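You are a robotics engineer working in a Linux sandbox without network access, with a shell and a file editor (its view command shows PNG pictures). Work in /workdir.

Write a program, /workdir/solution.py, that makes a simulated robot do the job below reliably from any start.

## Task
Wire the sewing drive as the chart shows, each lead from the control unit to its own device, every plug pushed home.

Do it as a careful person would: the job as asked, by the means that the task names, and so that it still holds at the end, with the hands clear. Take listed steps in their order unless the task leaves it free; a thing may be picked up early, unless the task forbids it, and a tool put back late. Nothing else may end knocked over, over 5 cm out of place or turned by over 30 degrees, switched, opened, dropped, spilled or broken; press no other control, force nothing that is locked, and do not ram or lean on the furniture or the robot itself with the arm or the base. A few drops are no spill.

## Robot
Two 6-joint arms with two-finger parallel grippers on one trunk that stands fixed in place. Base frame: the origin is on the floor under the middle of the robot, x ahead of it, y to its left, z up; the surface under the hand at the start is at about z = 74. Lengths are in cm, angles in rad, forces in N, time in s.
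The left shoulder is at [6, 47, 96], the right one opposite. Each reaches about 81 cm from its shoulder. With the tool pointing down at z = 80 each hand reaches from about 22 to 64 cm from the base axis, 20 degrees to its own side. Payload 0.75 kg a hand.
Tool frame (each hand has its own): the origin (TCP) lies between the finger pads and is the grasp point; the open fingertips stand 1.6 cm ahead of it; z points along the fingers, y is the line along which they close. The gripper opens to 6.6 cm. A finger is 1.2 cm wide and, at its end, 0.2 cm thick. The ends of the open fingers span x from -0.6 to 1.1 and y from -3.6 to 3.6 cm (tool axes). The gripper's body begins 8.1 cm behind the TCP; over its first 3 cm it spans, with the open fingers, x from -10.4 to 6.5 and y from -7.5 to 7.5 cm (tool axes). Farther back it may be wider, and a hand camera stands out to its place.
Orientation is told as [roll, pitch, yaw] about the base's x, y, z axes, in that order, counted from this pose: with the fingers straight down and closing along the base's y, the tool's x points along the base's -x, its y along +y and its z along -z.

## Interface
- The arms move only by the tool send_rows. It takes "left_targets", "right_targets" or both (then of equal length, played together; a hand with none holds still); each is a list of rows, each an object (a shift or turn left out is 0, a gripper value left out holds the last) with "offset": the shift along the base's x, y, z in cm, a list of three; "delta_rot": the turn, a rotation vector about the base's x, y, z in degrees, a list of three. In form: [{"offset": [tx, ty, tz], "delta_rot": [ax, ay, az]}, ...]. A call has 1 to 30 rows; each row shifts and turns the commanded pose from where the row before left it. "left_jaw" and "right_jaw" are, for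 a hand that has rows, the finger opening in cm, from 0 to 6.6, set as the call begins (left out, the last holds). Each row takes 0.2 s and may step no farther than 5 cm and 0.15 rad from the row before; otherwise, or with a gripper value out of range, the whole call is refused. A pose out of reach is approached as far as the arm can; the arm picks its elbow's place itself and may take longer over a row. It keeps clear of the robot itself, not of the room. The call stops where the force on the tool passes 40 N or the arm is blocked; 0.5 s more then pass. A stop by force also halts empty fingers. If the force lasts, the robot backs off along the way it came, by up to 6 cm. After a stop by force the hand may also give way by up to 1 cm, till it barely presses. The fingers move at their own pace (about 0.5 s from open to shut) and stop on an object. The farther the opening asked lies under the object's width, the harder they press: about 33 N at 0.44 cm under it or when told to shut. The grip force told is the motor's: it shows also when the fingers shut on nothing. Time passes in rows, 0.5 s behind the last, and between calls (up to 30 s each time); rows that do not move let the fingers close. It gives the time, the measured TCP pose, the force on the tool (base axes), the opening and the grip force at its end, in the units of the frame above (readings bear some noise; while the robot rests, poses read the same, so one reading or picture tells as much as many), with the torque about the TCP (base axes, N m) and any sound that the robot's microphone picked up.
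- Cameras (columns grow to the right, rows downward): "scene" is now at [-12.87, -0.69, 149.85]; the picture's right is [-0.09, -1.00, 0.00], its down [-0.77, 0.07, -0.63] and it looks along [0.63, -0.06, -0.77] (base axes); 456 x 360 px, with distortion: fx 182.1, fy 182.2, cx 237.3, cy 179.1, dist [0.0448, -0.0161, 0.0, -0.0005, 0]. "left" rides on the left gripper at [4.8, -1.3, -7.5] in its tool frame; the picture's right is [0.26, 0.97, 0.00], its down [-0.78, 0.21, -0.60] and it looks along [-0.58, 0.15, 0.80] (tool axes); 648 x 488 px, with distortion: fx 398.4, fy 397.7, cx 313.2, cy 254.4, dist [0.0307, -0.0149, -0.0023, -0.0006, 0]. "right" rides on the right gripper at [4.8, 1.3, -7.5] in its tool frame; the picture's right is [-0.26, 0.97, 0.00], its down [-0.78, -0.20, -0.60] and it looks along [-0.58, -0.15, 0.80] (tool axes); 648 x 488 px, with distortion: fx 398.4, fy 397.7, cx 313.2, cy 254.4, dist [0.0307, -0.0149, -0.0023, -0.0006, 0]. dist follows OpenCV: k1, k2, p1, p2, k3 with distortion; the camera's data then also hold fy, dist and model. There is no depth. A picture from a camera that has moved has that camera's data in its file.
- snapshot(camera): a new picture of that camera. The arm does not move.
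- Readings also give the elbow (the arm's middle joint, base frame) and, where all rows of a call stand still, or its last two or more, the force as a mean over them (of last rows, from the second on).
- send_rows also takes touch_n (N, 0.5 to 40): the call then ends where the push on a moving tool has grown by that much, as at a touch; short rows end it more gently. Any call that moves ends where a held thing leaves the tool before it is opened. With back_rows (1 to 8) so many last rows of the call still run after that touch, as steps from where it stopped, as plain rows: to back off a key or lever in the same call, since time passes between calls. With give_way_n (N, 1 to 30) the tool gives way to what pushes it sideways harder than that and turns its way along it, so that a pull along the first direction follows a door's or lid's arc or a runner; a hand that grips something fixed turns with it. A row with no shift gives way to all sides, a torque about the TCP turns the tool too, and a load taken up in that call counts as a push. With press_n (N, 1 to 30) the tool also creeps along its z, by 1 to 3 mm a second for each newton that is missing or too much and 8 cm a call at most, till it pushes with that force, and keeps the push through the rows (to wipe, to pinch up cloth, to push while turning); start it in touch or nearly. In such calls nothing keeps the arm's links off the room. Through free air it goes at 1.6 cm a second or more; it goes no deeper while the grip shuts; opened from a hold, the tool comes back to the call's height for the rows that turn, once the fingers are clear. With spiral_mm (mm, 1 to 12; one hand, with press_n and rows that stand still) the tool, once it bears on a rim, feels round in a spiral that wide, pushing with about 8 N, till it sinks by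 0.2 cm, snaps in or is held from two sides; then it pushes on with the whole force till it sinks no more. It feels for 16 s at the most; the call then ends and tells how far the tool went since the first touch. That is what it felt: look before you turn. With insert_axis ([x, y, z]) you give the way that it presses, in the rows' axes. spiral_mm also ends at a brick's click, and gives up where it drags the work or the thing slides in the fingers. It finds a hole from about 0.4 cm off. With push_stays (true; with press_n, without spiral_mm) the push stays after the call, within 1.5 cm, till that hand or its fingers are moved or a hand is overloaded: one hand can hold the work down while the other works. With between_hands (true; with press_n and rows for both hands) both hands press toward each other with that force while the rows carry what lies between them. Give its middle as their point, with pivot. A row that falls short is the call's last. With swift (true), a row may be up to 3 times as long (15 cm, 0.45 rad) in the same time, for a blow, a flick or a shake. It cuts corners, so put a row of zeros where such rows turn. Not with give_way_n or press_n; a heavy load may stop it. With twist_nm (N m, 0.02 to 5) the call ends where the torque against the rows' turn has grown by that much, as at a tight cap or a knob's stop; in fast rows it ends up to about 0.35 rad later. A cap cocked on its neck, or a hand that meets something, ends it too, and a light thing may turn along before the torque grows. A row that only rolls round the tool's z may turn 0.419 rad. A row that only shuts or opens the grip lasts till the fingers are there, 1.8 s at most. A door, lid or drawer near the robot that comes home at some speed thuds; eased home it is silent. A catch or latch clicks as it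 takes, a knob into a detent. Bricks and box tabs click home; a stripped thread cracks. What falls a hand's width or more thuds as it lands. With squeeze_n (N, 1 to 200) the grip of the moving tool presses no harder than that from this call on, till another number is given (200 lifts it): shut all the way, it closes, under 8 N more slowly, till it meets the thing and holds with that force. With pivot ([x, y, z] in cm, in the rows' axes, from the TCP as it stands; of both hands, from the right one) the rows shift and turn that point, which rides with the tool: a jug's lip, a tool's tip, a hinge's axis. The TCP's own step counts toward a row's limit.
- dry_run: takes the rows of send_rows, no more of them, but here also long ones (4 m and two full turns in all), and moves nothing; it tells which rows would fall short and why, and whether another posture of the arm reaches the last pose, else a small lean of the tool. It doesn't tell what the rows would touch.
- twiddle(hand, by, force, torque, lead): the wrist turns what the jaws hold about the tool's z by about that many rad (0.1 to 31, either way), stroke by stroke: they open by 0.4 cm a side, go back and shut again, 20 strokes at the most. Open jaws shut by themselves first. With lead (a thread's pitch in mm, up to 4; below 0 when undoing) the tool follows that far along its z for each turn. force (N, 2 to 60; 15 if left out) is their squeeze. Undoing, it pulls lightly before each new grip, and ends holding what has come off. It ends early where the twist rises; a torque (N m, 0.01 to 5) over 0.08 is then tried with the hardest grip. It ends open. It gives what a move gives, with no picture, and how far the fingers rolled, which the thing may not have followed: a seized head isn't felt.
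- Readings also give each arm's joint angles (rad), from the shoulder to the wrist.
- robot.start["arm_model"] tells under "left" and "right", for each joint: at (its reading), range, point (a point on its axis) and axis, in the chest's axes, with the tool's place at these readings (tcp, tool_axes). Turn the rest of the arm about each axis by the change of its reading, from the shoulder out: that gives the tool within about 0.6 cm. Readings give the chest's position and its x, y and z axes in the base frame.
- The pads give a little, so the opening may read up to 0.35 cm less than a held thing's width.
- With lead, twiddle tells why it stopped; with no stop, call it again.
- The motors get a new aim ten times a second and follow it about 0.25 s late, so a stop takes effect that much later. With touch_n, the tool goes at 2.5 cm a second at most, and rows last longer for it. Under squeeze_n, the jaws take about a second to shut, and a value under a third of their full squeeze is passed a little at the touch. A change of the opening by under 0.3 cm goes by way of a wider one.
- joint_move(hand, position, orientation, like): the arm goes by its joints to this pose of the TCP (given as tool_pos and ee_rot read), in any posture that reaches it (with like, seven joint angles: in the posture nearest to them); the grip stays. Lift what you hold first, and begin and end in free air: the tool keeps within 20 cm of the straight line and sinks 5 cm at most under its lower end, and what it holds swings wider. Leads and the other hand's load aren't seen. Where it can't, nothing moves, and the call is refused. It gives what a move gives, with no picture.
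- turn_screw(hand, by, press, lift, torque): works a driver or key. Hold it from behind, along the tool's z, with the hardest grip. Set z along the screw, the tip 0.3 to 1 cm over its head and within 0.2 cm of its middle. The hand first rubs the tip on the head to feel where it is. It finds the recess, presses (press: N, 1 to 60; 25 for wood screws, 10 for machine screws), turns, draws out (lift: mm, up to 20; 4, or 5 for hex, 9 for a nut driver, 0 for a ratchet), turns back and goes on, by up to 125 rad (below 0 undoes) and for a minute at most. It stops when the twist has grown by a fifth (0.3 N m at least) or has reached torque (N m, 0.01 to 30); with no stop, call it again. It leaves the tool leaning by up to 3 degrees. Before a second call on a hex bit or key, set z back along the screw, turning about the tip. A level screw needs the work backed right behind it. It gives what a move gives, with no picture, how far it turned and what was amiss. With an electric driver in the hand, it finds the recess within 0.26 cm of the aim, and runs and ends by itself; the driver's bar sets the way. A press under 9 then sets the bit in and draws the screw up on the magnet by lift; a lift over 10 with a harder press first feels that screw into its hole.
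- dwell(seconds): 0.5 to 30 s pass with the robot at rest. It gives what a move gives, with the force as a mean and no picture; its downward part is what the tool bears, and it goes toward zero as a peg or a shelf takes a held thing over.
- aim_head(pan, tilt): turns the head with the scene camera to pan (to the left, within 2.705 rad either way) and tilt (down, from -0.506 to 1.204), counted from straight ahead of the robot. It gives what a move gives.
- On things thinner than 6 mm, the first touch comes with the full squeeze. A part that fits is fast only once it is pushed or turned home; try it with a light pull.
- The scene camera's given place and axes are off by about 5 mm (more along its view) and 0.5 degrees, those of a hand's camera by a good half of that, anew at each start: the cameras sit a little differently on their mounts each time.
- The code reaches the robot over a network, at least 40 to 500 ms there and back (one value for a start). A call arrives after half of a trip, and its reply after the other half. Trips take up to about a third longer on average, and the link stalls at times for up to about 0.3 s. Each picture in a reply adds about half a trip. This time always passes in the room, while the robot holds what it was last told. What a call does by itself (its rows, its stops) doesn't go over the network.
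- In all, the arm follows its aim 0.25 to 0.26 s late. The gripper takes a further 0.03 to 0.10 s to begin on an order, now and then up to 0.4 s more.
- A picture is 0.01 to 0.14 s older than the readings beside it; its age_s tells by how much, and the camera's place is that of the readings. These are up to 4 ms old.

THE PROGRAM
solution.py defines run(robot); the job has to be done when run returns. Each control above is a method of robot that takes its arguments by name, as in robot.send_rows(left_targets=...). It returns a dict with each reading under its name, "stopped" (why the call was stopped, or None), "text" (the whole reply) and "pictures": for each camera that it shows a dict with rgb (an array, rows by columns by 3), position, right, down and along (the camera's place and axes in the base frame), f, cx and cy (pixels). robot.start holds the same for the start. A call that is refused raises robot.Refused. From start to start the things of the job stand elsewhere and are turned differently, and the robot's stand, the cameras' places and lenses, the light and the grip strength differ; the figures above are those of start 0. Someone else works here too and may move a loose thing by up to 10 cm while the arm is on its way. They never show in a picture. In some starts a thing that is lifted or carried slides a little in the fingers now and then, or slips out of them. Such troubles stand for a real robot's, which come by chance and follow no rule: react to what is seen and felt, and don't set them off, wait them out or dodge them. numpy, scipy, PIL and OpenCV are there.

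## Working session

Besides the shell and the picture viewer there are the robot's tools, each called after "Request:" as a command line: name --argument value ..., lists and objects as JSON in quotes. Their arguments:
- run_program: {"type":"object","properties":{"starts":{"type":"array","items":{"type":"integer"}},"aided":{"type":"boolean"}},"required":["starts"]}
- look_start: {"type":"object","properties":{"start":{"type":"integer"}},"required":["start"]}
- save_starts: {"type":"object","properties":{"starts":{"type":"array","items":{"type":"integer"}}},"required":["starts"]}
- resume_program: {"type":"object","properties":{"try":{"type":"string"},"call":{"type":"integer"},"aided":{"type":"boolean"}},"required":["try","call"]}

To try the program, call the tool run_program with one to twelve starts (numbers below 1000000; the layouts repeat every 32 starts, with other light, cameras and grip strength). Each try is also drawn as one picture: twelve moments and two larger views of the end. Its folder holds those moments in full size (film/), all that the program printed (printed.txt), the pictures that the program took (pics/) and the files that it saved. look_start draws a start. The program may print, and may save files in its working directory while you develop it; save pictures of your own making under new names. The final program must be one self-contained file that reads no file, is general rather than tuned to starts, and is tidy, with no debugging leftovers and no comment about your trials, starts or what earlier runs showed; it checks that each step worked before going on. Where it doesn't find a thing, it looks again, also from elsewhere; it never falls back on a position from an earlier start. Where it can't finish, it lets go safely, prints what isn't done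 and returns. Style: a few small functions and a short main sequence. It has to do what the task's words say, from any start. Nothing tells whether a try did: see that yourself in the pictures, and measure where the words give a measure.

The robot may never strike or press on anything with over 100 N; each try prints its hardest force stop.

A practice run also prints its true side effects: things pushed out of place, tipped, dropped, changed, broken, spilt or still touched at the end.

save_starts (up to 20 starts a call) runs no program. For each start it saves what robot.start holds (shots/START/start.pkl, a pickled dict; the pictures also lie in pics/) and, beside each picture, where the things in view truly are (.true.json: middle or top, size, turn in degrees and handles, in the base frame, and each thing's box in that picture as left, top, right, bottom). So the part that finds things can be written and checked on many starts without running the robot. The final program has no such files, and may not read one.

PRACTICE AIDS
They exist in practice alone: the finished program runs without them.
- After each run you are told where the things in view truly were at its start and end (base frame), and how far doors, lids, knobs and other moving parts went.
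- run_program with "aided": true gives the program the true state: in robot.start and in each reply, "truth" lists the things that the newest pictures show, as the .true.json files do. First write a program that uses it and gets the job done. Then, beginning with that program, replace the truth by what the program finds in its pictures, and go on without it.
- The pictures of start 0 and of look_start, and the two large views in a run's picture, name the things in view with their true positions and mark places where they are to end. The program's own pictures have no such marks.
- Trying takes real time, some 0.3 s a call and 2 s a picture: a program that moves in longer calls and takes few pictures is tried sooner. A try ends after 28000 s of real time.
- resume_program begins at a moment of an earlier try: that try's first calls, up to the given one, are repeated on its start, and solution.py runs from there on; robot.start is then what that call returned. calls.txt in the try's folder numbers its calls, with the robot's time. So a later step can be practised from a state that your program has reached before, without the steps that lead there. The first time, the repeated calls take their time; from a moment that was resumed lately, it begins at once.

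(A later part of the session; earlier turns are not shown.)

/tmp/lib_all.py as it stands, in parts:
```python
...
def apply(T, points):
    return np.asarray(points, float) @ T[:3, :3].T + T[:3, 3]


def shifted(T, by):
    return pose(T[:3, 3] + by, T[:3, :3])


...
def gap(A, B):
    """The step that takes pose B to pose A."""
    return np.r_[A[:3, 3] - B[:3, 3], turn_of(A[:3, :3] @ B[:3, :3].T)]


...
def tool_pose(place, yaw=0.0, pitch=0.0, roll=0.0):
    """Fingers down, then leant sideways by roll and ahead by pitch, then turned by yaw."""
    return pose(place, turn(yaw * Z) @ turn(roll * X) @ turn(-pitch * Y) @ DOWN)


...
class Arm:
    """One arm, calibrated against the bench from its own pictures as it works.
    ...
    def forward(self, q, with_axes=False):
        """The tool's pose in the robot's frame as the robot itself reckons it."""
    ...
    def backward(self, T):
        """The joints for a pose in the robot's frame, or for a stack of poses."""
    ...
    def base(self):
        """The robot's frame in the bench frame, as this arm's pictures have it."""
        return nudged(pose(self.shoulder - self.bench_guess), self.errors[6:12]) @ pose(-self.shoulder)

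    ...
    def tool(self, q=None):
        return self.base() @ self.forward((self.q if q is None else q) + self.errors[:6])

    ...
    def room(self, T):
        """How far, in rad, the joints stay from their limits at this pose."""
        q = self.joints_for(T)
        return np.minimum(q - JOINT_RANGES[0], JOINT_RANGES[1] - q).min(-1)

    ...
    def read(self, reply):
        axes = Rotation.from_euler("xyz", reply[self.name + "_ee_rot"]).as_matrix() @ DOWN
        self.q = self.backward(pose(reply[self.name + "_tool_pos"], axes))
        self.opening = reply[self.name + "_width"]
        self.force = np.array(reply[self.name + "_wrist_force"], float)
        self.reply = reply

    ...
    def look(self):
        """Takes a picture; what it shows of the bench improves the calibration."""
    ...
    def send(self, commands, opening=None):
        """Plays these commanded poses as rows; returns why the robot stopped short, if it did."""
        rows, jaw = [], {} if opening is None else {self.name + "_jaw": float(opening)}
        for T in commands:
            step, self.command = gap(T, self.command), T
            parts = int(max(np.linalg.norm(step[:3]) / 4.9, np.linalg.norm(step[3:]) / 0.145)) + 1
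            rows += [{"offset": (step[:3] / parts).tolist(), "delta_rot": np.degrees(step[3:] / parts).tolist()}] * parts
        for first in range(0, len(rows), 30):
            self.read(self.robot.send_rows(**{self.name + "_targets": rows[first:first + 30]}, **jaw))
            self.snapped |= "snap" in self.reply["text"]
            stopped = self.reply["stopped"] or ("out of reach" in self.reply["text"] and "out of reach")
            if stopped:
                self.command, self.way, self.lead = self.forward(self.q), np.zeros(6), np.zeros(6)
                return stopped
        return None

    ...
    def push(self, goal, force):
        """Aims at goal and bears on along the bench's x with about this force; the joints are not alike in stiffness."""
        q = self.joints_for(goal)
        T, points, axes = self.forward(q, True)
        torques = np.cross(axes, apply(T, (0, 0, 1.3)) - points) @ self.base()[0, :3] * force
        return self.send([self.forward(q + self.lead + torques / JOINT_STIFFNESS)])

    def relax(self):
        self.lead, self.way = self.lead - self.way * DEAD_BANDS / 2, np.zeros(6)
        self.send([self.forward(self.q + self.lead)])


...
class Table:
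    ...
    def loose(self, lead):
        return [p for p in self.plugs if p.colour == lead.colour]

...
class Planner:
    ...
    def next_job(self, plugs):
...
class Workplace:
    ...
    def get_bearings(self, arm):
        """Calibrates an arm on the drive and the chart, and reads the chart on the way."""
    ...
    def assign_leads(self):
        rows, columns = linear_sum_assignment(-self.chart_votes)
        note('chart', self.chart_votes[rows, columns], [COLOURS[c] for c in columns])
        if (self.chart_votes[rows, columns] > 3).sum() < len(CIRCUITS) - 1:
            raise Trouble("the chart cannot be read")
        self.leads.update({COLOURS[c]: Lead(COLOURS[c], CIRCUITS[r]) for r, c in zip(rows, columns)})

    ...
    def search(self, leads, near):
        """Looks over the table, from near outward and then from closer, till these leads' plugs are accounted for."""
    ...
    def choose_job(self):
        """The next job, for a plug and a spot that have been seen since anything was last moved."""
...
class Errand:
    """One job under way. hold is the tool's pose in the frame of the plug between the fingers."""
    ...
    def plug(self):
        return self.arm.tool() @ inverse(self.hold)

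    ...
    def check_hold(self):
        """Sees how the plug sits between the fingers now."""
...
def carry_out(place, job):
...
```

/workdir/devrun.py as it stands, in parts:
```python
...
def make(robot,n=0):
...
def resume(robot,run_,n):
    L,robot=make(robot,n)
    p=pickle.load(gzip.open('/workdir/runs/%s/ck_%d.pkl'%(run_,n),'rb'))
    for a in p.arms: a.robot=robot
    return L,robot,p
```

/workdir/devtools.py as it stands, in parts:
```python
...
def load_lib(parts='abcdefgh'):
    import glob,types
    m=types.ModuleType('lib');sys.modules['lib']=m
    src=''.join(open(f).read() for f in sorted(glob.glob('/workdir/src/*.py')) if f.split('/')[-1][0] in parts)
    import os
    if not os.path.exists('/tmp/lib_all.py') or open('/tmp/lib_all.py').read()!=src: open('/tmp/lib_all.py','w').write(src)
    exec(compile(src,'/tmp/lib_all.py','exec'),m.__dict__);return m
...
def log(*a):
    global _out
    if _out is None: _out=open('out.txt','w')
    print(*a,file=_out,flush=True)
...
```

View /workdir/v/a.png

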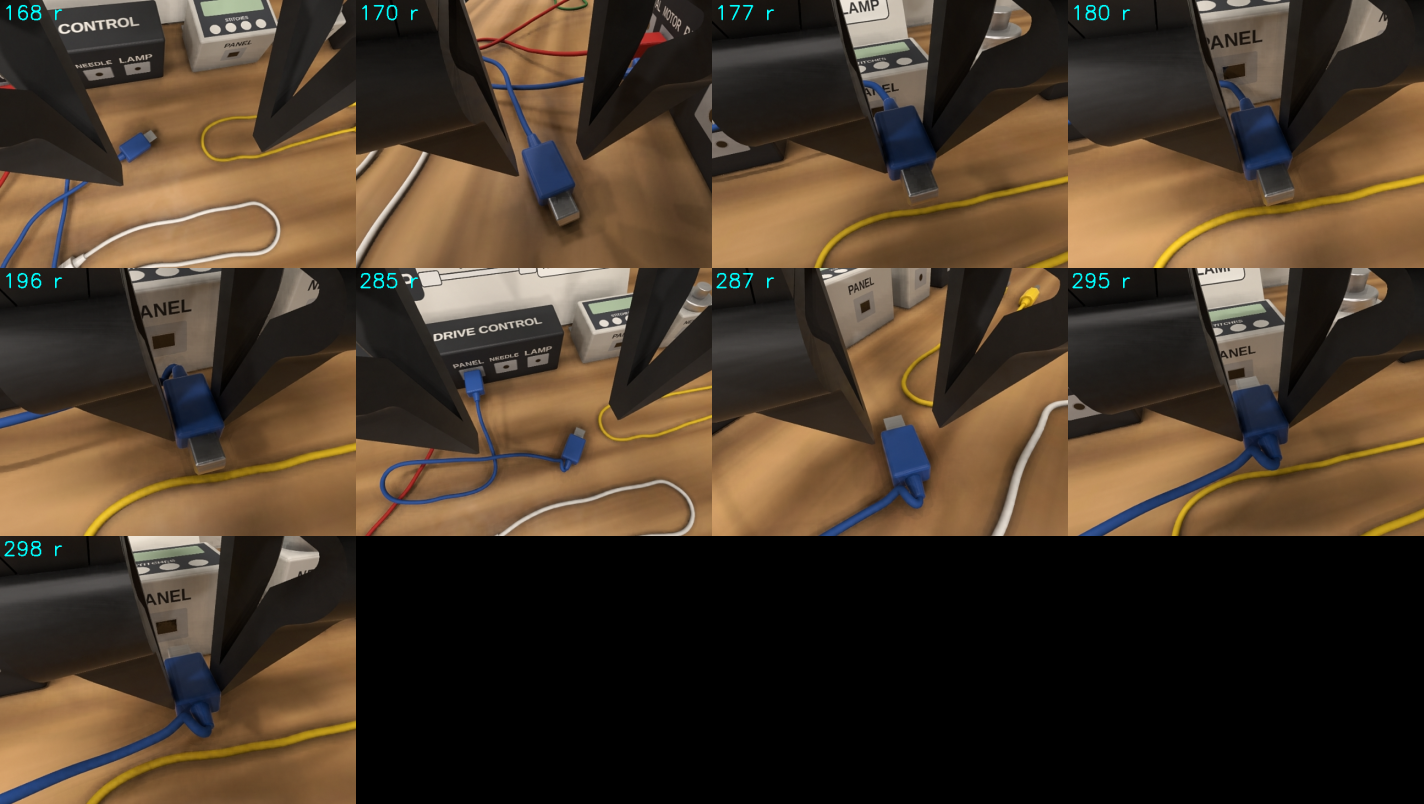

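```bash
cd /workdir && cat > solution.py <<'EOF'
import os
os.environ['OPENBLAS_NUM_THREADS']='1'
import sys; sys.path.insert(0,'/workdir')
from devtools import *
def run(robot):
    L=load_lib();a=L.Arm(robot,'right');out=[]
    for y in (-50,-35,-20,-10,0,10,20):
        for yaw in (-90,-45,0,45,90):
            for pitch in (0,20,40):
                P=[L.tool_pose((x,y,z),np.radians(yaw),np.radians(pitch)) for x,z in [(40,90)]+[(x,76) for x in np.arange(38,15,-2)]]
                rows=[];c=a.command
                for T in P:
                    s=L.gap(T,c);c=T;rows.append({'offset':s[:3].tolist(),'delta_rot':np.degrees(s[3:]).tolist()})
                try: t=robot.dry_run(right_targets=rows)['text']
                except robot.Refused as e: t='REFUSED '+str(e)
                log(y,yaw,pitch,'room',a.room(np.array([a.base()@T for T in P])).round(2),t.replace('\n',' | '))
EOF
```

```text
(no output)
```

Request:
run_program --starts '[4]'

```text
start 4: the program ran to its end; ended at 18 s after 105 calls; force stops 0; side effects: none; picture: runs/016_start4/film.png
truly, at the start (base frame, cm): yellow lead middle [41.6, -21.4, 74.3]; yellow plug middle [45.1, -35.4, 74.7], turned -158.0 degrees; yellow plug middle [48.7, -32.9, 74.7], turned -163.0 degrees; red lead middle [41.3, -14.3, 74.5]; red plug middle [41.8, -1.6, 74.7], turned -7.0 degrees; red plug middle [45.5, -1.9, 74.7], turned -11.0 degrees; blue lead middle [37.2, 40.4, 74.3]; blue plug middle [39.4, 27.5, 74.7], turned -162.0 degrees; blue plug middle [43.0, 28.6, 74.7], turned -162.0 degrees; green lead middle [47.4, 43.5, 74.3]; green plug middle [42.6, 56.6, 74.7], turned 13.0 degrees; green plug middle [46.3, 57.4, 74.7], turned 13.0 degrees; white lead middle [27.9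, -3.6, 74.2]; white plug middle [32.9, 8.3, 74.7], turned -31.0 degrees; white plug middle [36.1, 6.4, 74.7], turned -31.0 degrees; wiring chart middle [69.9, 3.5, 87.3], turned -90.0 degrees
truly, at the end (base frame, cm): yellow lead middle [41.6, -21.4, 74.3]; yellow plug middle [45.1, -35.4, 74.7], turned -158.0 degrees; yellow plug middle [48.7, -32.9, 74.7], turned -163.0 degrees; red lead middle [41.3, -14.3, 74.5]; red plug middle [41.8, -1.6, 74.7], turned -7.0 degrees; red plug middle [45.5, -1.9, 74.7], turned -11.0 degrees; blue lead middle [37.2, 40.4, 74.3]; blue plug middle [39.4, 27.5, 74.7], turned -162.0 degrees; blue plug middle [43.0, 28.6, 74.7], turned -162.0 degrees; green lead middle [47.4, 43.5, 74.3]; green plug middle [42.6, 56.6, 74.7], turned 13.0 degrees; green plug middle [46.3, 57.4, 74.7], turned 13.0 degrees; white lead middle [27.9, -3.6, 74.2]; white plug middle [32.9, 8.3, 74.7], turned -31.0 degrees; white plug middle [36.1, 6.4, 74.7], turned -31.0 degrees; wiring chart middle [69.9, 3.5, 87.3], turned -90.0 degrees
```

```bash
cd /workdir && sed -n '37,39p;52,54p' runs/016*/out.txt | cut -c1-1200
```

```text
-20 0 0 room [0.89 0.55 0.52 0.49 0.45 0.43 0.4  0.37 0.35 0.33 0.31 0.29 0.28] right hand would fall short: row 11, 12, 13 (row 11: the arm would meet the robot's body; short by 0.8 cm and 0.0 rad; no clear posture reaches the last pose from here)
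-20 0 20 room [0.62 0.24 0.23 0.23 0.22 0.22 0.23 0.23 0.24 0.25 0.26 0.28 0.29] right hand would fall short: row 8, 9, 10, 11, 12, 13 (row 8: the arm would meet the robot's body; short by 0.7 cm and 0.0 rad; no clear posture reaches the last pose from here)
-20 0 40 room [0.45 0.35 0.37 0.39 0.42 0.43 0.4  0.38 0.35 0.34 0.32 0.31 0.31] right hand would fall short: row 8, 9, 10, 11, 12, 13 (row 8: the arm would meet the robot's body; short by 2.0 cm and 0.0 rad; no clear posture reaches the last pose from here)
-10 0 0 room [0.52 0.52 0.56 0.59 0.62 0.61 0.58 0.56 0.54 0.52 0.5  0.49 0.47] right hand would fall short: row 11, 12, 13 (row 11: the arm would meet the robot's body; short by 0.7 cm and 0.0 rad; no clear posture reaches the last pose from here)
-10 0 20 room [0.78 0.45 0.44 0.43 0.43 0.42 0.42 0.42 0.43 0.44 0.45 0.46 0.47] right hand would fall short: row 8, 9, 10, 11, 12, 13 (row 8: the arm would meet the robot's body; short by 0.8 cm and 0.0 rad; no clear posture reaches the last pose from here)
-10 0 40 room [0.63 0.46 0.47 0.49 0.51 0.53 0.55 0.57 0.59 0.61 0.63 0.62 0.61] right hand would fall short: row 8, 9, 10, 11, 12, 13 (row 8: the arm would meet the robot's body; short by 2.0 cm and 0.0 rad; no clear posture reaches the last pose from here)
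```

```bash
cd /workdir && python3 - <<'EOF'
import re,glob
from devtools import *
L=load_lib()
for l in open(glob.glob('runs/016*/out.txt')[0]):
    y,yaw,p=map(int,l.split()[:3]);m=re.search(r'\(row (\d+): ([^;]*); short by ([\d.]+)',l)
    if not m: print(y,yaw,p,'ok');continue
    r=int(m[1]);x=38-2*(r-2)+float(m[3])
    T=L.tool_pose((x,y,76),np.radians(yaw),np.radians(p));H=L.apply(T,L.HAND);k=H[:,0].argmin()
    low=H[H[:,2]<84]
    print(y,yaw,p,'x %.1f'%x,m[2][:40],'backmost',H[k].round(1),'wrist',L.apply(T,(0,0,-21)).round(1)) if y in(-35,-20,0) else None
EOF
```

```text
-35 -90 0 x 23.9 the arm would meet the robot's body backmost [ 16.4 -37.5  87. ] wrist [ 23.9 -35.   97. ]
-35 -90 20 x 25.3 the arm would meet the robot's body backmost [ 17.8 -33.6  87.2] wrist [ 25.3 -27.8  95.7]
-35 -90 40 x 25.4 the arm would meet the robot's body backmost [ 17.9 -29.8  86. ] wrist [ 25.4 -21.5  92.1]
-35 -45 0 x 24.2 the arm would meet the robot's body backmost [ 16.8 -38.2  87. ] wrist [ 24.2 -35.   97. ]
-35 -45 20 x 26.1 the arm would meet the robot's body backmost [ 16.1 -35.6  85.3] wrist [ 21.  -29.9  95.7]
-35 -45 40 x 28.4 the arm would meet the robot's body backmost [ 15.1 -26.   90.2] wrist [ 18.9 -25.5  92.1]
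-35 0 0 x 20.7 the arm would meet the robot's body backmost [ 13.7 -38.   88. ] wrist [ 20.7 -35.   97. ]
-35 0 20 x 26.9 the arm would meet the robot's body backmost [ 16.2 -38.   84.9] wrist [ 19.7 -35.   95.7]
-35 0 40 x 33.1 joint 6 at its end (1 is at the shoulder backmost [ 17.3 -38.   90.2] wrist [ 19.6 -35.   92.1]
-35 45 0 x 24.1 the arm would meet the robot's body backmost [ 16.7 -31.8  87. ] wrist [ 24.1 -35.   97. ]
-35 45 20 x 25.8 the arm would meet the robot's body backmost [ 15.8 -34.4  85.3] wrist [ 20.7 -40.1  95.7]
-35 45 40 x 31.8 joint 6 at its end (1 is at the shoulder backmost [ 18.5 -44.   90.2] wrist [ 22.3 -44.5  92.1]
-35 90 0 x 23.7 the arm would meet the robot's body backmost [ 16.2 -32.5  87. ] wrist [ 23.7 -35.   97. ]
-35 90 20 x 24.8 the arm would meet the robot's body backmost [ 17.3 -36.4  87.2] wrist [ 24.8 -42.2  95.7]
-35 90 40 x 25.2 the arm would meet the robot's body backmost [ 17.7 -40.2  86. ] wrist [ 25.2 -48.5  92.1]
-20 -90 0 x 23.9 the arm would meet the robot's body backmost [ 16.4 -22.5  87. ] wrist [ 23.9 -20.   97. ]
-20 -90 20 x 25.3 the arm would meet the robot's body backmost [ 17.8 -18.6  87.2] wrist [ 25.3 -12.8  95.7]
-20 -90 40 x 25.4 the arm would meet the robot's body backmost [ 17.9 -14.8  86. ] wrist [25.4 -6.5 92.1]
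-20 -45 0 x 24.2 the arm would meet the robot's body backmost [ 16.8 -23.2  87. ] wrist [ 24.2 -20.   97. ]
-20 -45 20 x 26.1 the arm would meet the robot's body backmost [ 16.1 -20.6  85.3] wrist [ 21.  -14.9  95.7]
-20 -45 40 x 28.4 the arm would meet the robot's body backmost [ 15.1 -11.   90.2] wrist [ 18.9 -10.5  92.1]
-20 0 0 x 20.8 the arm would meet the robot's body backmost [ 13.8 -23.   88. ] wrist [ 20.8 -20.   97. ]
-20 0 20 x 26.7 the arm would meet the robot's body backmost [ 16.  -23.   84.9] wrist [ 19.5 -20.   95.7]
-20 0 40 x 28.0 the arm would meet the robot's body backmost [ 12.2 -23.   90.2] wrist [ 14.5 -20.   92.1]
-20 45 0 x 24.1 the arm would meet the robot's body backmost [ 16.7 -16.8  87. ] wrist [ 24.1 -20.   97. ]
-20 45 20 x 25.9 the arm would meet the robot's body backmost [ 15.9 -19.4  85.3] wrist [ 20.8 -25.1  95.7]
-20 45 40 x 32.0 joint 4, 6 at its end (1 is at the shoul backmost [ 18.7 -29.   90.2] wrist [ 22.5 -29.5  92.1]
-20 90 0 x 23.7 the arm would meet the robot's body backmost [ 16.2 -17.5  87. ] wrist [ 23.7 -20.   97. ]
-20 90 20 x 24.8 the arm would meet the robot's body backmost [ 17.3 -21.4  87.2] wrist [ 24.8 -27.2  95.7]
-20 90 40 x 25.2 the arm would meet the robot's body backmost [ 17.7 -25.2  86. ] wrist [ 25.2 -33.5  92.1]
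0 -90 0 x 23.9 the arm would meet the robot's body backmost [16.4 -2.5 87. ] wrist [23.9  0.  97. ]
0 -90 20 x 44.8 the arm is stretched backmost [37.3  1.4 87.2] wrist [44.8  7.2 95.7]
0 -90 40 x 46.8 the arm is stretched backmost [39.3  5.2 86. ] wrist [46.8 13.5 92.1]
0 -45 0 x 24.2 the arm would meet the robot's body backmost [16.8 -3.2 87. ] wrist [24.2  0.  97. ]
0 -45 20 x 26.1 the arm would meet the robot's body backmost [16.1 -0.6 85.3] wrist [21.   5.1 95.7]
0 -45 40 x 41.3 the arm is stretched backmost [28.   9.  90.2] wrist [31.8  9.5 92.1]
0 0 0 x 20.7 the arm would meet the robot's body backmost [13.7 -3.  88. ] wrist [20.7  0.  97. ]
0 0 20 x 26.8 the arm would meet the robot's body backmost [16.1 -3.  84.9] wrist [19.6  0.  95.7]
0 0 40 x 28.0 the arm would meet the robot's body backmost [12.2 -3.  90.2] wrist [14.5  0.  92.1]
0 45 0 x 24.1 the arm would meet the robot's body backmost [16.7  3.2 87. ] wrist [24.1  0.  97. ]
0 45 20 x 25.9 the arm would meet the robot's body backmost [15.9  0.6 85.3] wrist [20.8 -5.1 95.7]
0 45 40 x 28.4 the arm would meet the robot's body backmost [15.1 -9.  90.2] wrist [18.9 -9.5 92.1]
0 90 0 x 23.7 the arm would meet the robot's body backmost [16.2  2.5 87. ] wrist [23.7  0.  97. ]
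0 90 20 x 24.8 the arm would meet the robot's body backmost [17.3 -1.4 87.2] wrist [24.8 -7.2 95.7]
0 90 40 x 25.2 the arm would meet the robot's body backmost [17.7 -5.2 86. ] wrist [ 25.2 -13.5  92.1]
```

```bash
cd /workdir && cat > solution.py <<'EOF'
import os
os.environ['OPENBLAS_NUM_THREADS']='1'
import sys; sys.path.insert(0,'/workdir')
from devrun import *
def run(robot):
    L,robot,p=resume(robot,'015_start5',646)
    rec=[];send=L.Arm.send
    def send2(a,c,opening=None):
        r=send(a,c,opening);T,pts,ax=a.forward(a.q,True)
        J=np.c_[np.cross(ax,T[:3,3]-pts),ax];tau=J@np.r_[a.force,100*np.array(a.reply[a.name+'_moment'])]
        rec.append((robot.n,a.backward(a.command)-a.q,tau,a.q.copy(),a.force.copy(),r,a.lead.copy()));pickle.dump(rec,open('rec.pkl','wb'));return r
    L.Arm.send=send2
    def drive(s,home,sign,stride,f0):
        a=s.arm;force=f0;base=None;a.snapped=False
        for k in range(28):
            P=s.plug();left=home[0,3]-P[0,3]
            if a.snapped and sign>0 or (sign<0 and left>2.0): break
            stopped=a.push(L.shifted(a.tool(),sign*stride*L.X),sign*force)
            moved=sign*(s.plug()[0,3]-P[0,3])
            L.note('  drive',force,L.gap(s.plug(),home)*[1,1,1,57,57,57],a.force,stopped,a.snapped)
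            if stopped: force-=4
            elif moved<0.08: force+=2
        a.relax()
    def push_home(s,home):
        a=s.arm
        for k in range(3): a.push(L.shifted(home,(-2.5+0.55*k)*L.X)@s.hold,1);L.note('  in',L.gap(s.plug(),home)*[1,1,1,57,57,57],a.force)
        lead,way=a.lead.copy(),a.way.copy()
        for stride in (0.0,0.1,0.2):
            log('STRIDE',stride);a.lead,a.way=lead.copy(),way.copy()
            drive(s,home,1,stride,8);a.look();log([t['centre'] for t in robot.truth if t['name']=='green plug'])
            log('PULL');a.lead,a.way=lead-way*L.DEAD_BANDS,-way
            drive(s,home,-1,0.1,8);s.check_hold()
        raise SystemExit
    L.Errand.push_home=push_home
    try: L.carry_out(p,p.choose_job())
    except SystemExit: pass
EOF
```

```text
(no output)
```

Request:
resume_program --try "015_start5" --call 646 --aided true

```text
start 5: the program crashed; ended at 859 s after 0 calls; force stops 12, the hardest at 40 N; side effects: none; picture: runs/017_start5/film.png
truly, at the start (base frame, cm): yellow lead middle [42.6, -25.7, 74.3]; yellow plug middle [40.6, -39.5, 74.7], turned 180.0 degrees; yellow plug middle [44.4, -39.5, 74.7], turned 179.0 degrees; red lead middle [37.0, -22.9, 74.3]; red plug middle [38.1, -10.1, 74.7], turned -13.0 degrees; red plug middle [41.7, -10.9, 74.7], turned -16.0 degrees; blue lead middle [42.2, 19.9, 74.3]; blue plug middle [45.8, 7.3, 74.7], turned -156.0 degrees; blue plug middle [49.3, 8.8, 74.7], turned -156.0 degrees; green lead middle [43.8, 32.4, 74.3]; green plug middle [38.3, 45.2, 74.7], turned 16.0 degrees; green plug middle [42.0, 46.2, 74.7], turned 16.0 degrees; white lead middle [33.3, -12.7, 74.3]; white plug middle [30.2, -1.0, 74.7], turned 22.0 degrees; white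 plug middle [33.7, 0.4, 74.7], turned 22.0 degrees; wiring chart middle [69.9, -6.5, 87.3], turned -90.0 degrees
truly, at the end (base frame, cm): yellow lead middle [42.7, -25.6, 74.3]; yellow plug middle [41.8, -39.4, 74.7], turned -175.0 degrees; yellow plug middle [44.4, -39.5, 74.7], turned 179.0 degrees; red lead middle [40.3, 11.0, 75.3]; red plug middle [50.8, 2.1, 77.0], turned -87.0 degrees; red plug middle [50.5, 20.5, 77.2], turned -90.0 degrees; blue lead middle [46.1, -5.4, 75.8]; blue plug middle [51.1, -2.0, 77.2], turned -89.0 degrees; blue plug middle [47.9, -20.6, 74.9], turned 59.0 degrees; green lead middle [44.0, 32.4, 74.3]; green plug middle [38.3, 45.2, 74.7], turned 16.0 degrees; green plug middle [42.0, 46.2, 74.7], turned 16.0 degrees; white lead middle [33.3, -12.7, 74.3]; white plug middle [30.2, -1.0, 74.7], turned 22.0 degrees; white plug middle [33.7, 0.4, 74.7], turned 22.0 degrees
Traceback (most recent call last):
  File "solution.py", line 6, in run
    L,robot,p=resume(robot,'015_start5',646)
              ~~~~~~^^^^^^^^^^^^^^^^^^^^^^^^
  File "/workdir/devrun.py", line 42, in resume
    p=pickle.load(gzip.open('/workdir/runs/%s/ck_%d.pkl'%(run_,n),'rb'))
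                  ~~~~~~~~~^^^^^^^^^^^^^^^^^^^^^^^^^^^^^^^^^^^^^^^^^^^^
FileNotFoundError: [Errno 2] No such file or directory: '/workdir/runs/015_start5/ck_646.pkl'
```

```bash
cd /workdir; cut -c1-130 runs/017*/out.txt
```

```text
cut: 'runs/017*/out.txt': No such file or directory
```

```bash
cd /workdir && python3 - <<'EOF'
s=open('solution.py').read()
s=s.replace("L,robot,p=resume(robot,'015_start5',646)","""L,robot=make(robot);p=L.Workplace(robot)
    for a in p.arms: p.get_bearings(a)
    p.assign_leads();p.search(p.leads.values(),p.arms[1].tool()[:3,3])
    colour='yellow' if 'start3' in os.getcwd() else 'green'
    L.DETOUR=30""")
s=s.replace("L.carry_out(p,p.choose_job())","L.carry_out(p,p.planner.next_job(p.table.loose(p.leads[colour])))").replace("=='green plug'","==colour+' plug'")
open('solution.py','w').write(s)
EOF
```

```text
(no output)
```

Request:
run_program --starts '[3,5,8]' --aided true

```text
start 3: the program ran to its end; ended at 98 s after 55 calls; force stops 0; side effects: none; picture: runs/018_start3/film.png
truly, at the start (base frame, cm): yellow lead middle [48.4, -23.1, 74.3]; yellow plug middle [46.0, -36.6, 74.7], turned 172.0 degrees; yellow plug middle [49.7, -37.1, 74.7], turned 172.0 degrees; red lead middle [32.1, -34.4, 74.3]; red plug middle [28.6, -21.9, 74.7], turned 7.0 degrees; red plug middle [32.4, -21.5, 74.7], turned 7.0 degrees; blue lead middle [47.3, 29.6, 74.3]; blue plug middle [41.0, 18.0, 74.7], turned 160.0 degrees; blue plug middle [44.6, 16.7, 74.7], turned 160.0 degrees; green lead middle [38.7, 26.7, 74.3]; green plug middle [36.2, 39.8, 74.7], turned 15.0 degrees; green plug middle [39.9, 40.8, 74.7], turned 15.0 degrees; white lead middle [36.2, -6.9, 74.3]; white plug middle [28.8,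 3.7, 74.7], turned 26.0 degrees; white plug middle [32.3, 5.4, 74.7], turned 26.0 degrees
truly, at the end (base frame, cm): yellow lead middle [48.5, -22.2, 74.3]; yellow plug middle [37.1, -30.2, 74.7], turned 108.0 degrees; yellow plug middle [49.7, -37.1, 74.7], turned 173.0 degrees; red lead middle [32.1, -34.4, 74.3]; red plug middle [28.6, -21.9, 74.7], turned 7.0 degrees; red plug middle [32.4, -21.5, 74.7], turned 7.0 degrees; blue lead middle [47.3, 29.6, 74.3]; blue plug middle [41.0, 18.0, 74.7], turned 160.0 degrees; blue plug middle [44.6, 16.7, 74.7], turned 160.0 degrees; green lead middle [38.7, 26.7, 74.3]; green plug middle [36.2, 39.8, 74.7], turned 15.0 degrees; green plug middle [39.9, 40.8, 74.7], turned 15.0 degrees; white lead middle [36.2, -6.9, 74.3]; white plug middle [28.8, 3.7, 74.7], turned 26.0 degrees; white plug middle [32.3, 5.4, 74.7], turned 26.0 degrees; wiring chart middle [69.9, -6.5, 87.3], turned -90.0 degrees

start 5: the program ran to its end; ended at 199 s after 178 calls; force stops 0; side effects: sd green lead b is still touched; picture: runs/018_start5/film.png
truly, at the start (base frame, cm): yellow lead middle [42.6, -25.7, 74.3]; yellow plug middle [40.6, -39.5, 74.7], turned 180.0 degrees; yellow plug middle [44.4, -39.5, 74.7], turned 179.0 degrees; red lead middle [37.0, -22.9, 74.3]; red plug middle [38.1, -10.1, 74.7], turned -13.0 degrees; red plug middle [41.7, -10.9, 74.7], turned -16.0 degrees; blue lead middle [42.2, 19.9, 74.3]; blue plug middle [45.8, 7.3, 74.7], turned -156.0 degrees; blue plug middle [49.3, 8.8, 74.7], turned -156.0 degrees; green lead middle [43.8, 32.4, 74.3]; green plug middle [38.3, 45.2, 74.7], turned 16.0 degrees; green plug middle [42.0, 46.2, 74.7], turned 16.0 degrees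; white lead middle [33.3, -12.7, 74.3]; white plug middle [30.2, -1.0, 74.7], turned 22.0 degrees; white plug middle [33.7, 0.4, 74.7], turned 22.0 degrees; wiring chart middle [69.9, -6.5, 87.3], turned -90.0 degrees
truly, at the end (base frame, cm): yellow lead middle [42.6, -25.7, 74.3]; yellow plug middle [40.6, -39.5, 74.7], turned 180.0 degrees; yellow plug middle [44.4, -39.5, 74.7], turned 179.0 degrees; red lead middle [37.0, -22.9, 74.3]; red plug middle [38.1, -10.1, 74.7], turned -13.0 degrees; red plug middle [41.7, -10.9, 74.7], turned -16.0 degrees; blue lead middle [42.1, 19.8, 74.3]; blue plug middle [45.8, 7.3, 74.7], turned -156.0 degrees; blue plug middle [49.3, 8.7, 74.7], turned -152.0 degrees; green lead middle [43.8, 4.5, 76.8]; green plug middle [42.9, 25.5, 74.8], turned -165.0 degrees; green plug middle [49.7, -5.6, 81.3], turned -77.0 degrees; white lead middle [33.3, -12.7, 74.3]; white plug middle [30.2, -1.0, 74.7], turned 22.0 degrees; white plug middle [33.7, 0.4, 74.7], turned 22.0 degrees; wiring chart middle [70.4, -5.9, 87.3], turned -90.0 degrees

start 8: the program ran to its end; ended at 185 s after 181 calls; force stops 0; side effects: sd green lead b is still touched; picture: runs/018_start8/film.png
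truly, at the start (base frame, cm): yellow lead middle [41.8, -12.0, 74.8]; yellow plug middle [43.5, -20.6, 74.7], turned -146.0 degrees; yellow plug middle [46.6, -18.5, 74.7], turned -146.0 degrees; red lead middle [38.7, -19.1, 74.3]; red plug middle [38.3, -6.2, 74.7], turned -7.0 degrees; red plug middle [42.0, -6.5, 74.7], turned -6.0 degrees; blue lead middle [48.0, 28.8, 74.3]; blue plug middle [46.1, 14.9, 74.7], turned 180.0 degrees; blue plug middle [50.3, 17.0, 74.7], turned 171.0 degrees; green lead middle [45.7, 37.2, 74.5]; green plug middle [39.0, 47.7, 74.7], turned 10.0 degrees; green plug middle [42.1, 52.0, 74.7], turned 20.0 degrees; white lead middle [33.9, 4.1, 74.3]; white plug middle [28.7, 15.9, 74.7], turned 16.0 degrees; white plug middle [32.3, 17.0, 74.7], turned 16.0 degrees; wiring chart middle [69.9, -1.5, 87.3], turned -90.0 degrees
truly, at the end (base frame, cm): yellow lead middle [41.8, -12.0, 74.8]; yellow plug middle [43.5, -20.6, 74.7], turned -146.0 degrees; yellow plug middle [46.6, -18.5, 74.7], turned -146.0 degrees; red lead middle [38.7, -19.1, 74.3]; red plug middle [38.3, -6.2, 74.7], turned -7.0 degrees; red plug middle [42.0, -6.5, 74.7], turned -6.0 degrees; blue lead middle [47.7, 28.0, 74.3]; blue plug middle [46.0, 14.8, 74.7], turned -179.0 degrees; blue plug middle [50.9, 15.1, 74.7], turned -175.0 degrees; green lead middle [64.4, 12.1, 84.9]; green plug middle [47.9, 23.3, 74.8], turned 56.0 degrees; green plug middle [77.1, 12.8, 102.9], turned -89.0 degrees; white lead middle [33.9, 4.1, 74.3]; white plug middle [28.7, 15.9, 74.7], turned 16.0 degrees; white plug middle [32.3, 17.0, 74.7], turned 16.0 degrees; wiring chart middle [70.6, -1.5, 87.4], turned -90.0 degrees
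```

```bash
cd /workdir; for s in 5; do sed -n '/JOB/,$p' runs/018_start$s/out.txt | cut -c1-110; done
```

```text
39 JOB left green cost 28.4 grasp 21.3 -0.10 pitch 40  lean -0.0 crossed  from (-10.2 47.3 0.8 yaw 100) to -4.
41    look left False (-10.7 46.2 4.4 yaw -82) jump [-0.07  0.03  0.    0.04  0.09 -0.05] rt 93
41 hover fit 0.95 [-0.08  0.21 -0.07  0.98  0.05  5.53] vs truth [ 0.21 -0.06 -0.02] pitch -1.0 yaw -0.4
45 down [ 0.03 -0.01  0.1  -0.32 -0.2   0.14]
46 width 1.35
48    look left True (-10.2 -3.5 6.2 yaw -163) jump [ 0.    0.04  0.01  0.02 -0.05 -0.07] rt 112
48 hold fit True 0.88 [-0.11  0.02 -0.   -0.03 -0.37  0.28] vs truth [ 0.06  0.01 -0.06] pitch 0.1 yaw -0.3 1.
51    look left True (-7.5 -3.7 4.2 yaw -163) jump [ 0.01  0.04  0.04 -0.02 -0.04 -0.01] rt 118
51 hold fit True 0.94 [-0.01  0.   -0.01 -0.17  0.32  0.13] vs truth [ 0.06  0.02 -0.06] pitch 0.4 yaw 0.1 1.3
57 at rim [-0.03  0.06 -0.08 -0.06  0.02  0.06] room 0.27 [-7.4 13.1  4.8]
58   in [-2.38  0.03 -0.02 -0.01 -0.06 -0.14] [-9.2 13.5  4.7]
59   in [-1.91 -0.02 -0.06 -0.2   0.11  0.01] [-9.6 15.2  4.1]
60   in [-1.5  -0.03 -0.04 -0.23  0.26  0.04] [-12.3  17.    5. ]
STRIDE 0.0
61   drive 8 [-1.34  0.04 -0.04  0.13 -0.11 -0.31] [-12.5  12.2   2.9] None False
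62   drive 8 [-1.24  0.03 -0.06  0.31 -0.42 -0.47] [-8.1  7.5  1.8] None False
63   drive 8 [-1.21  0.04 -0.08  0.48 -0.66 -0.58] [-10.7   7.5   2.5] None False
64   drive 10 [-1.11  0.03 -0.1   0.55 -0.94 -0.58] [-13.1   9.8   2.6] None False
65   drive 10 [-1.1   0.02 -0.11  0.58 -1.05 -0.58] [-17.3  14.9   5.7] None False
66   drive 12 [-1.05  0.01 -0.12  0.28 -1.18 -0.26] [-8.3 -2.2  1.8] None False
67   drive 14 [-0.94  0.   -0.11  0.03 -1.77 -0.08] [-10.3  -1.1   0.6] None False
68   drive 14 [-0.83 -0.03 -0.1  -0.3  -2.1   0.28] [-12.    1.4   1.7] None False
69   drive 14 [-0.78 -0.03 -0.12 -0.1  -2.45  0.18] [-22.2  17.6   3.9] None False
70   drive 16 [-0.53  0.04 -0.03 -0.18 -2.95  0.16] [-18.1  11.6   3. ] None False
71   drive 16 [-0.49  0.06 -0.03  0.04 -3.23  0.09] [-15.3   5.5   0.9] None False
72   drive 18 [-0.3   0.07  0.05 -0.06 -3.97  0.1 ] [-13.   -0.7  -1.1] None False
73   drive 18 [-0.19  0.09  0.02 -0.1  -4.56  0.19] [-15.6   5.7   0.9] None False
74   drive 18 [-0.04  0.07  0.04 -0.32 -5.16  0.36] [-13.7   1.4  -1.2] None True
76    look left True (-2.5 -3.6 4.2 yaw -160) jump [ 0.    0.04  0.04 -0.08  0.04  0.02] rt 155
[[38.5, 32.0, 74.7], [51.9, -6.1, 77.2]]
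PULL
77   drive 8 [-0.1   0.1   0.01 -2.3  -5.14  0.25] [ 20.2 -20.   -9.2] None False
78   drive 10 [-0.12  0.09  0.01 -3.51 -4.83  0.43] [ 16.9 -15.6  -6.7] None False
79   drive 12 [-0.14  0.08  0.03 -4.31 -4.45  0.64] [ 16.5 -10.9  -5.3] None False
80   drive 14 [-0.17  0.08  0.03 -4.91 -4.36  0.73] [ 18.5 -13.3  -6.6] None False
81   drive 16 [-0.44  0.03 -0.05 -6.03 -3.69  0.88] [16.  -7.5 -1.8] None False
82   drive 16 [-0.55 -0.02 -0.06 -7.09 -3.13  1.14] [14.9 -8.  -1.7] None False
83   drive 16 [-0.72 -0.05 -0.06 -8.14 -2.51  1.33] [15.6 -7.9 -3. ] None False
84   drive 16 [-0.81 -0.03 -0.06 -9.01 -2.13  1.46] [16.9 -7.7 -2.5] None False
85   drive 16 [-0.92 -0.06 -0.06 -9.86 -1.82  1.65] [16.3 -7.2 -2.9] None False
86   drive 16 [ -1.2   -0.11  -0.1  -10.95  -1.25   1.98] [13.3 -4.1 -2. ] None False
87   drive 16 [ -1.47  -0.14  -0.13 -11.83  -0.81   2.05] [13.  -5.  -2.5] None False
88   drive 16 [ -1.61  -0.22  -0.16 -12.62  -0.38   2.27] [14.4 -6.1 -2.4] None False
89   drive 16 [ -1.79  -0.24  -0.14 -13.49   0.09   2.46] [13.6 -4.8 -3.7] None False
90   drive 16 [ -4.35  -1.86  -0.47 -14.44   1.64   0.4 ] [ 5.2 -5.  -3.3] None False
92    look left True (-6.3 -5.3 3.8 yaw -153) jump [ 0.08  0.01  0.03  0.03 -0.06  0.11] rt 178
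92 hold fit True 0.89 [ 0.05 -0.04  0.05 -0.27 -6.68  0.59] vs truth [ 0.14 -0.12 -0.18] pitch -7.4 yaw 3.0 1.
STRIDE 0.1
93   drive 8 [ -2.83  -1.18   0.07 -15.47  -4.93   5.92] [-8.9  8.4  6.3] None False
94   drive 8 [ -2.82  -1.22   0.06 -15.59  -5.04   6.28] [-15.4  12.7   6.2] None False
95   drive 10 [ -2.78  -1.26   0.04 -15.6   -5.29   6.6 ] [-12.7   6.6   5.1] None False
96   drive 12 [ -2.75  -1.37   0.04 -15.89  -5.59   7.63] [-17.1   9.3   6.1] None False
97   drive 14 [ -2.74  -1.41   0.01 -15.66  -6.15   8.18] [-20.4  15.1   5.5] None False
98   drive 16 [ -2.76  -1.44   0.07 -15.52  -6.53   8.94] [-21.5  14.1   4.6] None False
99   drive 18 [ -2.75  -1.45   0.21 -15.23  -7.38   9.5 ] [-20.   11.3   5.7] None False
100   drive 20 [ -2.71  -1.49   0.33 -15.18  -8.07  10.23] [-21.2  10.6   2.1] None False
101   drive 22 [ -2.71  -1.49   0.53 -14.73  -8.96  10.67] [-24.   11.6   2.7] None False
102   drive 24 [ -2.77  -1.52   0.75 -14.57 -10.01  11.21] [-3.   3.   1.3] stopped in row 1 (left hand): the 
103   drive 20 [ -2.68  -1.38   0.79 -13.89 -10.57  11.21] [-18.5   7.1  -2.5] None False
104   drive 20 [ -2.67  -1.36   0.85 -14.02 -10.63  11.52] [-16.8   2.4  -1.4] None False
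105   drive 22 [ -2.65  -1.32   0.93 -13.85 -11.15  11.66] [-20.6   7.3  -0.9] None False
106   drive 24 [ -2.75  -1.31   0.99 -13.56 -11.59  11.72] [ 0.5 -1.9 -1.1] stopped in row 1 (left hand): the 
107   drive 20 [ -2.63  -1.23   1.14 -13.2  -12.23  11.9 ] [-18.1   7.7   0.8] None False
108   drive 20 [ -2.64  -1.19   1.3  -13.07 -12.66  12.17] [-22.3  12.4   2.2] None False
109   drive 22 [ -2.61  -1.18   1.44 -13.05 -13.06  12.62] [-21.2   8.6  -0.2] None False
110   drive 24 [ -2.69  -1.17   1.61 -12.92 -13.65  12.97] [-0.5  1.3  0.5] stopped in row 1 (left hand): the 
111   drive 20 [ -2.59  -1.09   1.8  -12.44 -14.46  13.  ] [-20.5  10.9   1.1] None False
112   drive 20 [ -2.58  -1.05   1.92 -12.31 -14.77  13.27] [-18.9   8.1  -0.3] None False
113   drive 22 [ -2.57  -1.03   2.01 -12.22 -15.18  13.27] [-18.8   5.5  -2. ] None False
114   drive 24 [ -2.64  -1.03   2.25 -11.93 -15.91  13.74] [-1.1  1.8  1.4] stopped in row 1 (left hand): the 
115   drive 20 [ -2.51  -0.94   2.46 -12.05 -16.52  14.06] [-13.   -3.3  -3.8] None False
116   drive 20 [ -2.51  -0.91   2.57 -11.96 -16.98  14.25] [-15.8   1.7  -2.2] None False
117   drive 22 [ -2.49  -0.87   2.66 -11.81 -17.37  14.28] [-16.5  -1.1  -2.4] None False
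118   drive 24 [ -2.56  -0.78   2.85 -11.32 -18.38  14.38] [-2.2  4.3  1.3] stopped in row 1 (left hand): the 
119   drive 20 [  0.15   0.9    3.87 -10.56 -20.63  16.54] [-7.4  4.1 -2.9] None False
120   drive 20 [  0.17   0.93   3.99 -10.15 -21.02  16.38] [-21.8  10.    0.5] None False
122    look left True (-2.6 -3.0 7.8 yaw -135) jump [-0.    0.01  0.02  0.05  0.04  0.1 ] rt 225
[[38.5, 32.0, 74.7], [51.7, -5.0, 81.6]]
PULL
123   drive 8 [ -2.45  -1.05   3.67 -10.43 -19.59  13.65] [ 0.5 -5.2 -7.6] None False
125    look left True (-4.9 -5.0 7.9 yaw -139) jump [ 0.07  0.01  0.03 -0.04  0.08  0.11] rt 231
125 hold fit True 0.74 [ 0.01  0.03  0.09  0.   -1.96  0.78] vs truth [ 0.58 -0.22 -0.56] pitch -36.9 yaw 13.1
STRIDE 0.2
126   drive 8 [  1.01   0.84   5.17 -10.13 -21.83  18.49] [-7.  13.5  5. ] None False
127   drive 8 [  4.07   3.03   6.08  -9.83 -22.81  21.25] [-6.1 12.4  4.1] None False
128   drive 8 [  6.68   5.14   6.93  -9.5  -23.66  23.98] [-7.1 10.7  2.3] None False
129   drive 8 [  9.2    7.34   7.93  -9.26 -24.49  26.53] [-8.5 12.2  2.2] None False
130   drive 8 [ 11.64   9.25   9.18  -9.38 -25.7   28.61] [-10.4  14.4   4.8] None False
131   drive 8 [ 13.91  11.14  10.4   -9.34 -26.75  30.6 ] [-12.4  13.6   3.2] None False
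132   drive 8 [ 15.79  12.41  11.64  -9.52 -27.76  31.86] [-13.9  13.4   4.3] None False
133   drive 8 [ 17.08  12.88  12.88  -9.68 -28.66  32.3 ] [-15.7  12.3   4.4] None False
134   drive 8 [ 18.54  13.52  14.04  -9.7  -29.53  32.94] [-16.8  12.9   5. ] None False
135   drive 8 [ 19.99  14.27  15.11  -9.93 -30.27  33.5 ] [-14.7  11.6   4.7] None False
136   drive 8 [ 21.17  14.72  16.13 -10.24 -31.03  33.81] [-4.4  1.   4.1] None False
137   drive 8 [ 21.21  14.8   16.17 -10.3  -31.18  33.79] [-1.  -2.   2.6] out of reach False
138   drive 4 [ 21.39  14.91  16.19 -10.03 -31.32  33.52] [-0.2 -6.9  2.9] None False
139   drive 4 [ 21.74  15.36  16.52 -10.26 -31.47  33.66] [-12.1   6.    4.2] None False
140   drive 4 [ 21.85  15.43  16.53 -10.48 -32.    33.25] [ 3.3 -7.6  1.5] None False
141   drive 4 [ 22.1   15.52  16.7  -10.61 -32.47  33.05] [-0.2 -9.6  3.7] None False
142   drive 4 [ 22.17  15.47  16.82 -10.82 -32.58  32.54] [-9.6  1.7  3.2] None False
143   drive 6 [ 22.32  15.44  17.05 -11.08 -32.99  32.32] [-0.9 -8.2  4. ] None False
144   drive 6 [ 22.34  15.43  17.07 -10.99 -32.97  32.09] [-10.3   1.6   4.7] None False
145   drive 8 [ 22.66  15.7   17.39 -11.06 -33.71  32.01] [ 0.5 -9.1  2.8] None False
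146   drive 8 [ 22.85  15.92  17.71 -11.26 -33.98  32.04] [-11.1   3.9   6.7] None False
147   drive 8 [ 22.97  15.98  17.79 -11.19 -34.52  31.91] [-4.9 -4.7  2.4] None False
148   drive 8 [ 23.01  15.95  17.82 -11.25 -35.01  31.54] [  0.6 -10.    1.4] None False
149   drive 10 [ 23.09  15.89  17.81 -11.36 -35.23  31.13] [-6.7 -5.9  3.1] None False
150   drive 12 [ 23.58  16.47  18.55 -11.58 -35.81  31.05] [-12.1   2.3   6.9] None False
151   drive 12 [ 23.85  16.78  18.86 -11.71 -36.17  30.99] [-16.4   2.7   7.3] None False
152   drive 12 [ 23.97  16.83  18.93 -11.84 -36.51  30.72] [-10.3  -2.1   3.8] None False
153   drive 12 [ 24.09  16.8   19.09 -12.09 -36.71  30.27] [-5.3 -6.6  4.4] None False
155    look left False (21.3 12.6 22.7 yaw -108) jump [ 0.05  0.01  0.1  -0.06  0.2   0.12] rt 282
[[44.3, 26.8, 74.8], [75.4, 11.1, 96.8]]
PULL
156   drive 8 [ 23.65  16.26  18.75 -13.15 -35.57  30.01] [ 13.3 -12.4  -5.5] None False
157   drive 8 [ 23.1   15.54  18.29 -13.84 -34.5   29.42] [ 16.3 -13.7  -5.9] None False
158   drive 8 [ 22.49  14.73  17.84 -14.61 -33.56  28.84] [ 16.5 -14.3  -5.1] None False
159   drive 8 [ 21.83  13.91  17.43 -15.29 -32.52  28.46] [ 15.4 -15.4  -6.3] None False
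160   drive 8 [ 21.07  13.    16.9  -16.06 -31.43  27.93] [ 17.1 -15.2  -6.2] None False
161   drive 8 [ 20.27  12.07  16.49 -16.52 -30.29  27.37] [ 14.6 -14.5  -5.6] None False
162   drive 8 [ 19.38  11.01  16.   -17.1  -29.01  26.81] [ 13.2 -14.1  -6.1] None False
163   drive 8 [ 18.35   9.78  15.42 -17.67 -27.81  26.18] [ 15.7 -15.5  -7.2] None False
164   drive 8 [ 17.38   8.81  14.87 -18.17 -26.49  25.58] [ 14.  -15.3  -6.4] None False
165   drive 8 [ 16.29   7.82  13.81 -18.42 -24.94  25.16] [ 17.  -18.5  -8.9] None False
166   drive 8 [ 15.15   6.83  12.81 -18.8  -23.3   24.56] [ 16.4 -18.4  -7.9] None False
167   drive 8 [ 13.8    5.88  11.68 -18.87 -21.66  23.72] [ 16.  -19.5  -9.1] None False
168   drive 8 [ 12.28   4.97  10.54 -19.23 -19.86  22.96] [ 14.7 -19.3  -8.1] None False
169   drive 8 [ 10.71   4.13   9.43 -19.2  -18.03  22.47] [ 15.  -17.2  -9.8] None False
170   drive 8 [  8.92   3.19   8.37 -19.64 -16.23  21.48] [ 12.8 -17.5  -9.5] None False
171   drive 8 [  7.06   2.32   7.32 -19.95 -14.23  20.81] [ 12.6 -16.9  -8.9] None False
172   drive 8 [  5.12   1.52   6.32 -20.3  -12.44  19.91] [ 12.4 -16.4  -8.6] None False
173   drive 8 [  3.26   0.92   5.51 -20.11 -10.86  19.11] [  9.5 -15.2  -9.7] None False
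174   drive 8 [  2.17   0.88   5.48 -20.4   -9.74  19.04] [ 10.7 -12.8  -5.9] None False
175   drive 8 [  0.07   0.15   4.74 -20.4   -8.    18.05] [  9.6 -14.8  -8.9] None False
176   drive 8 [ -2.    -0.38   4.16 -20.06  -6.51  16.74] [  7.8 -14.5 -10.4] None False
178    look left True (-4.4 -3.5 7.9 yaw -140) jump [ 0.02  0.03  0.02  0.01 -0.06  0.1 ] rt 321
178 hold fit True 0.71 [-0.3   0.    0.11  0.07 -6.91 -1.17] vs truth [ 0.62  0.31 -0.16] pitch -17.8 yaw 8.8 
```

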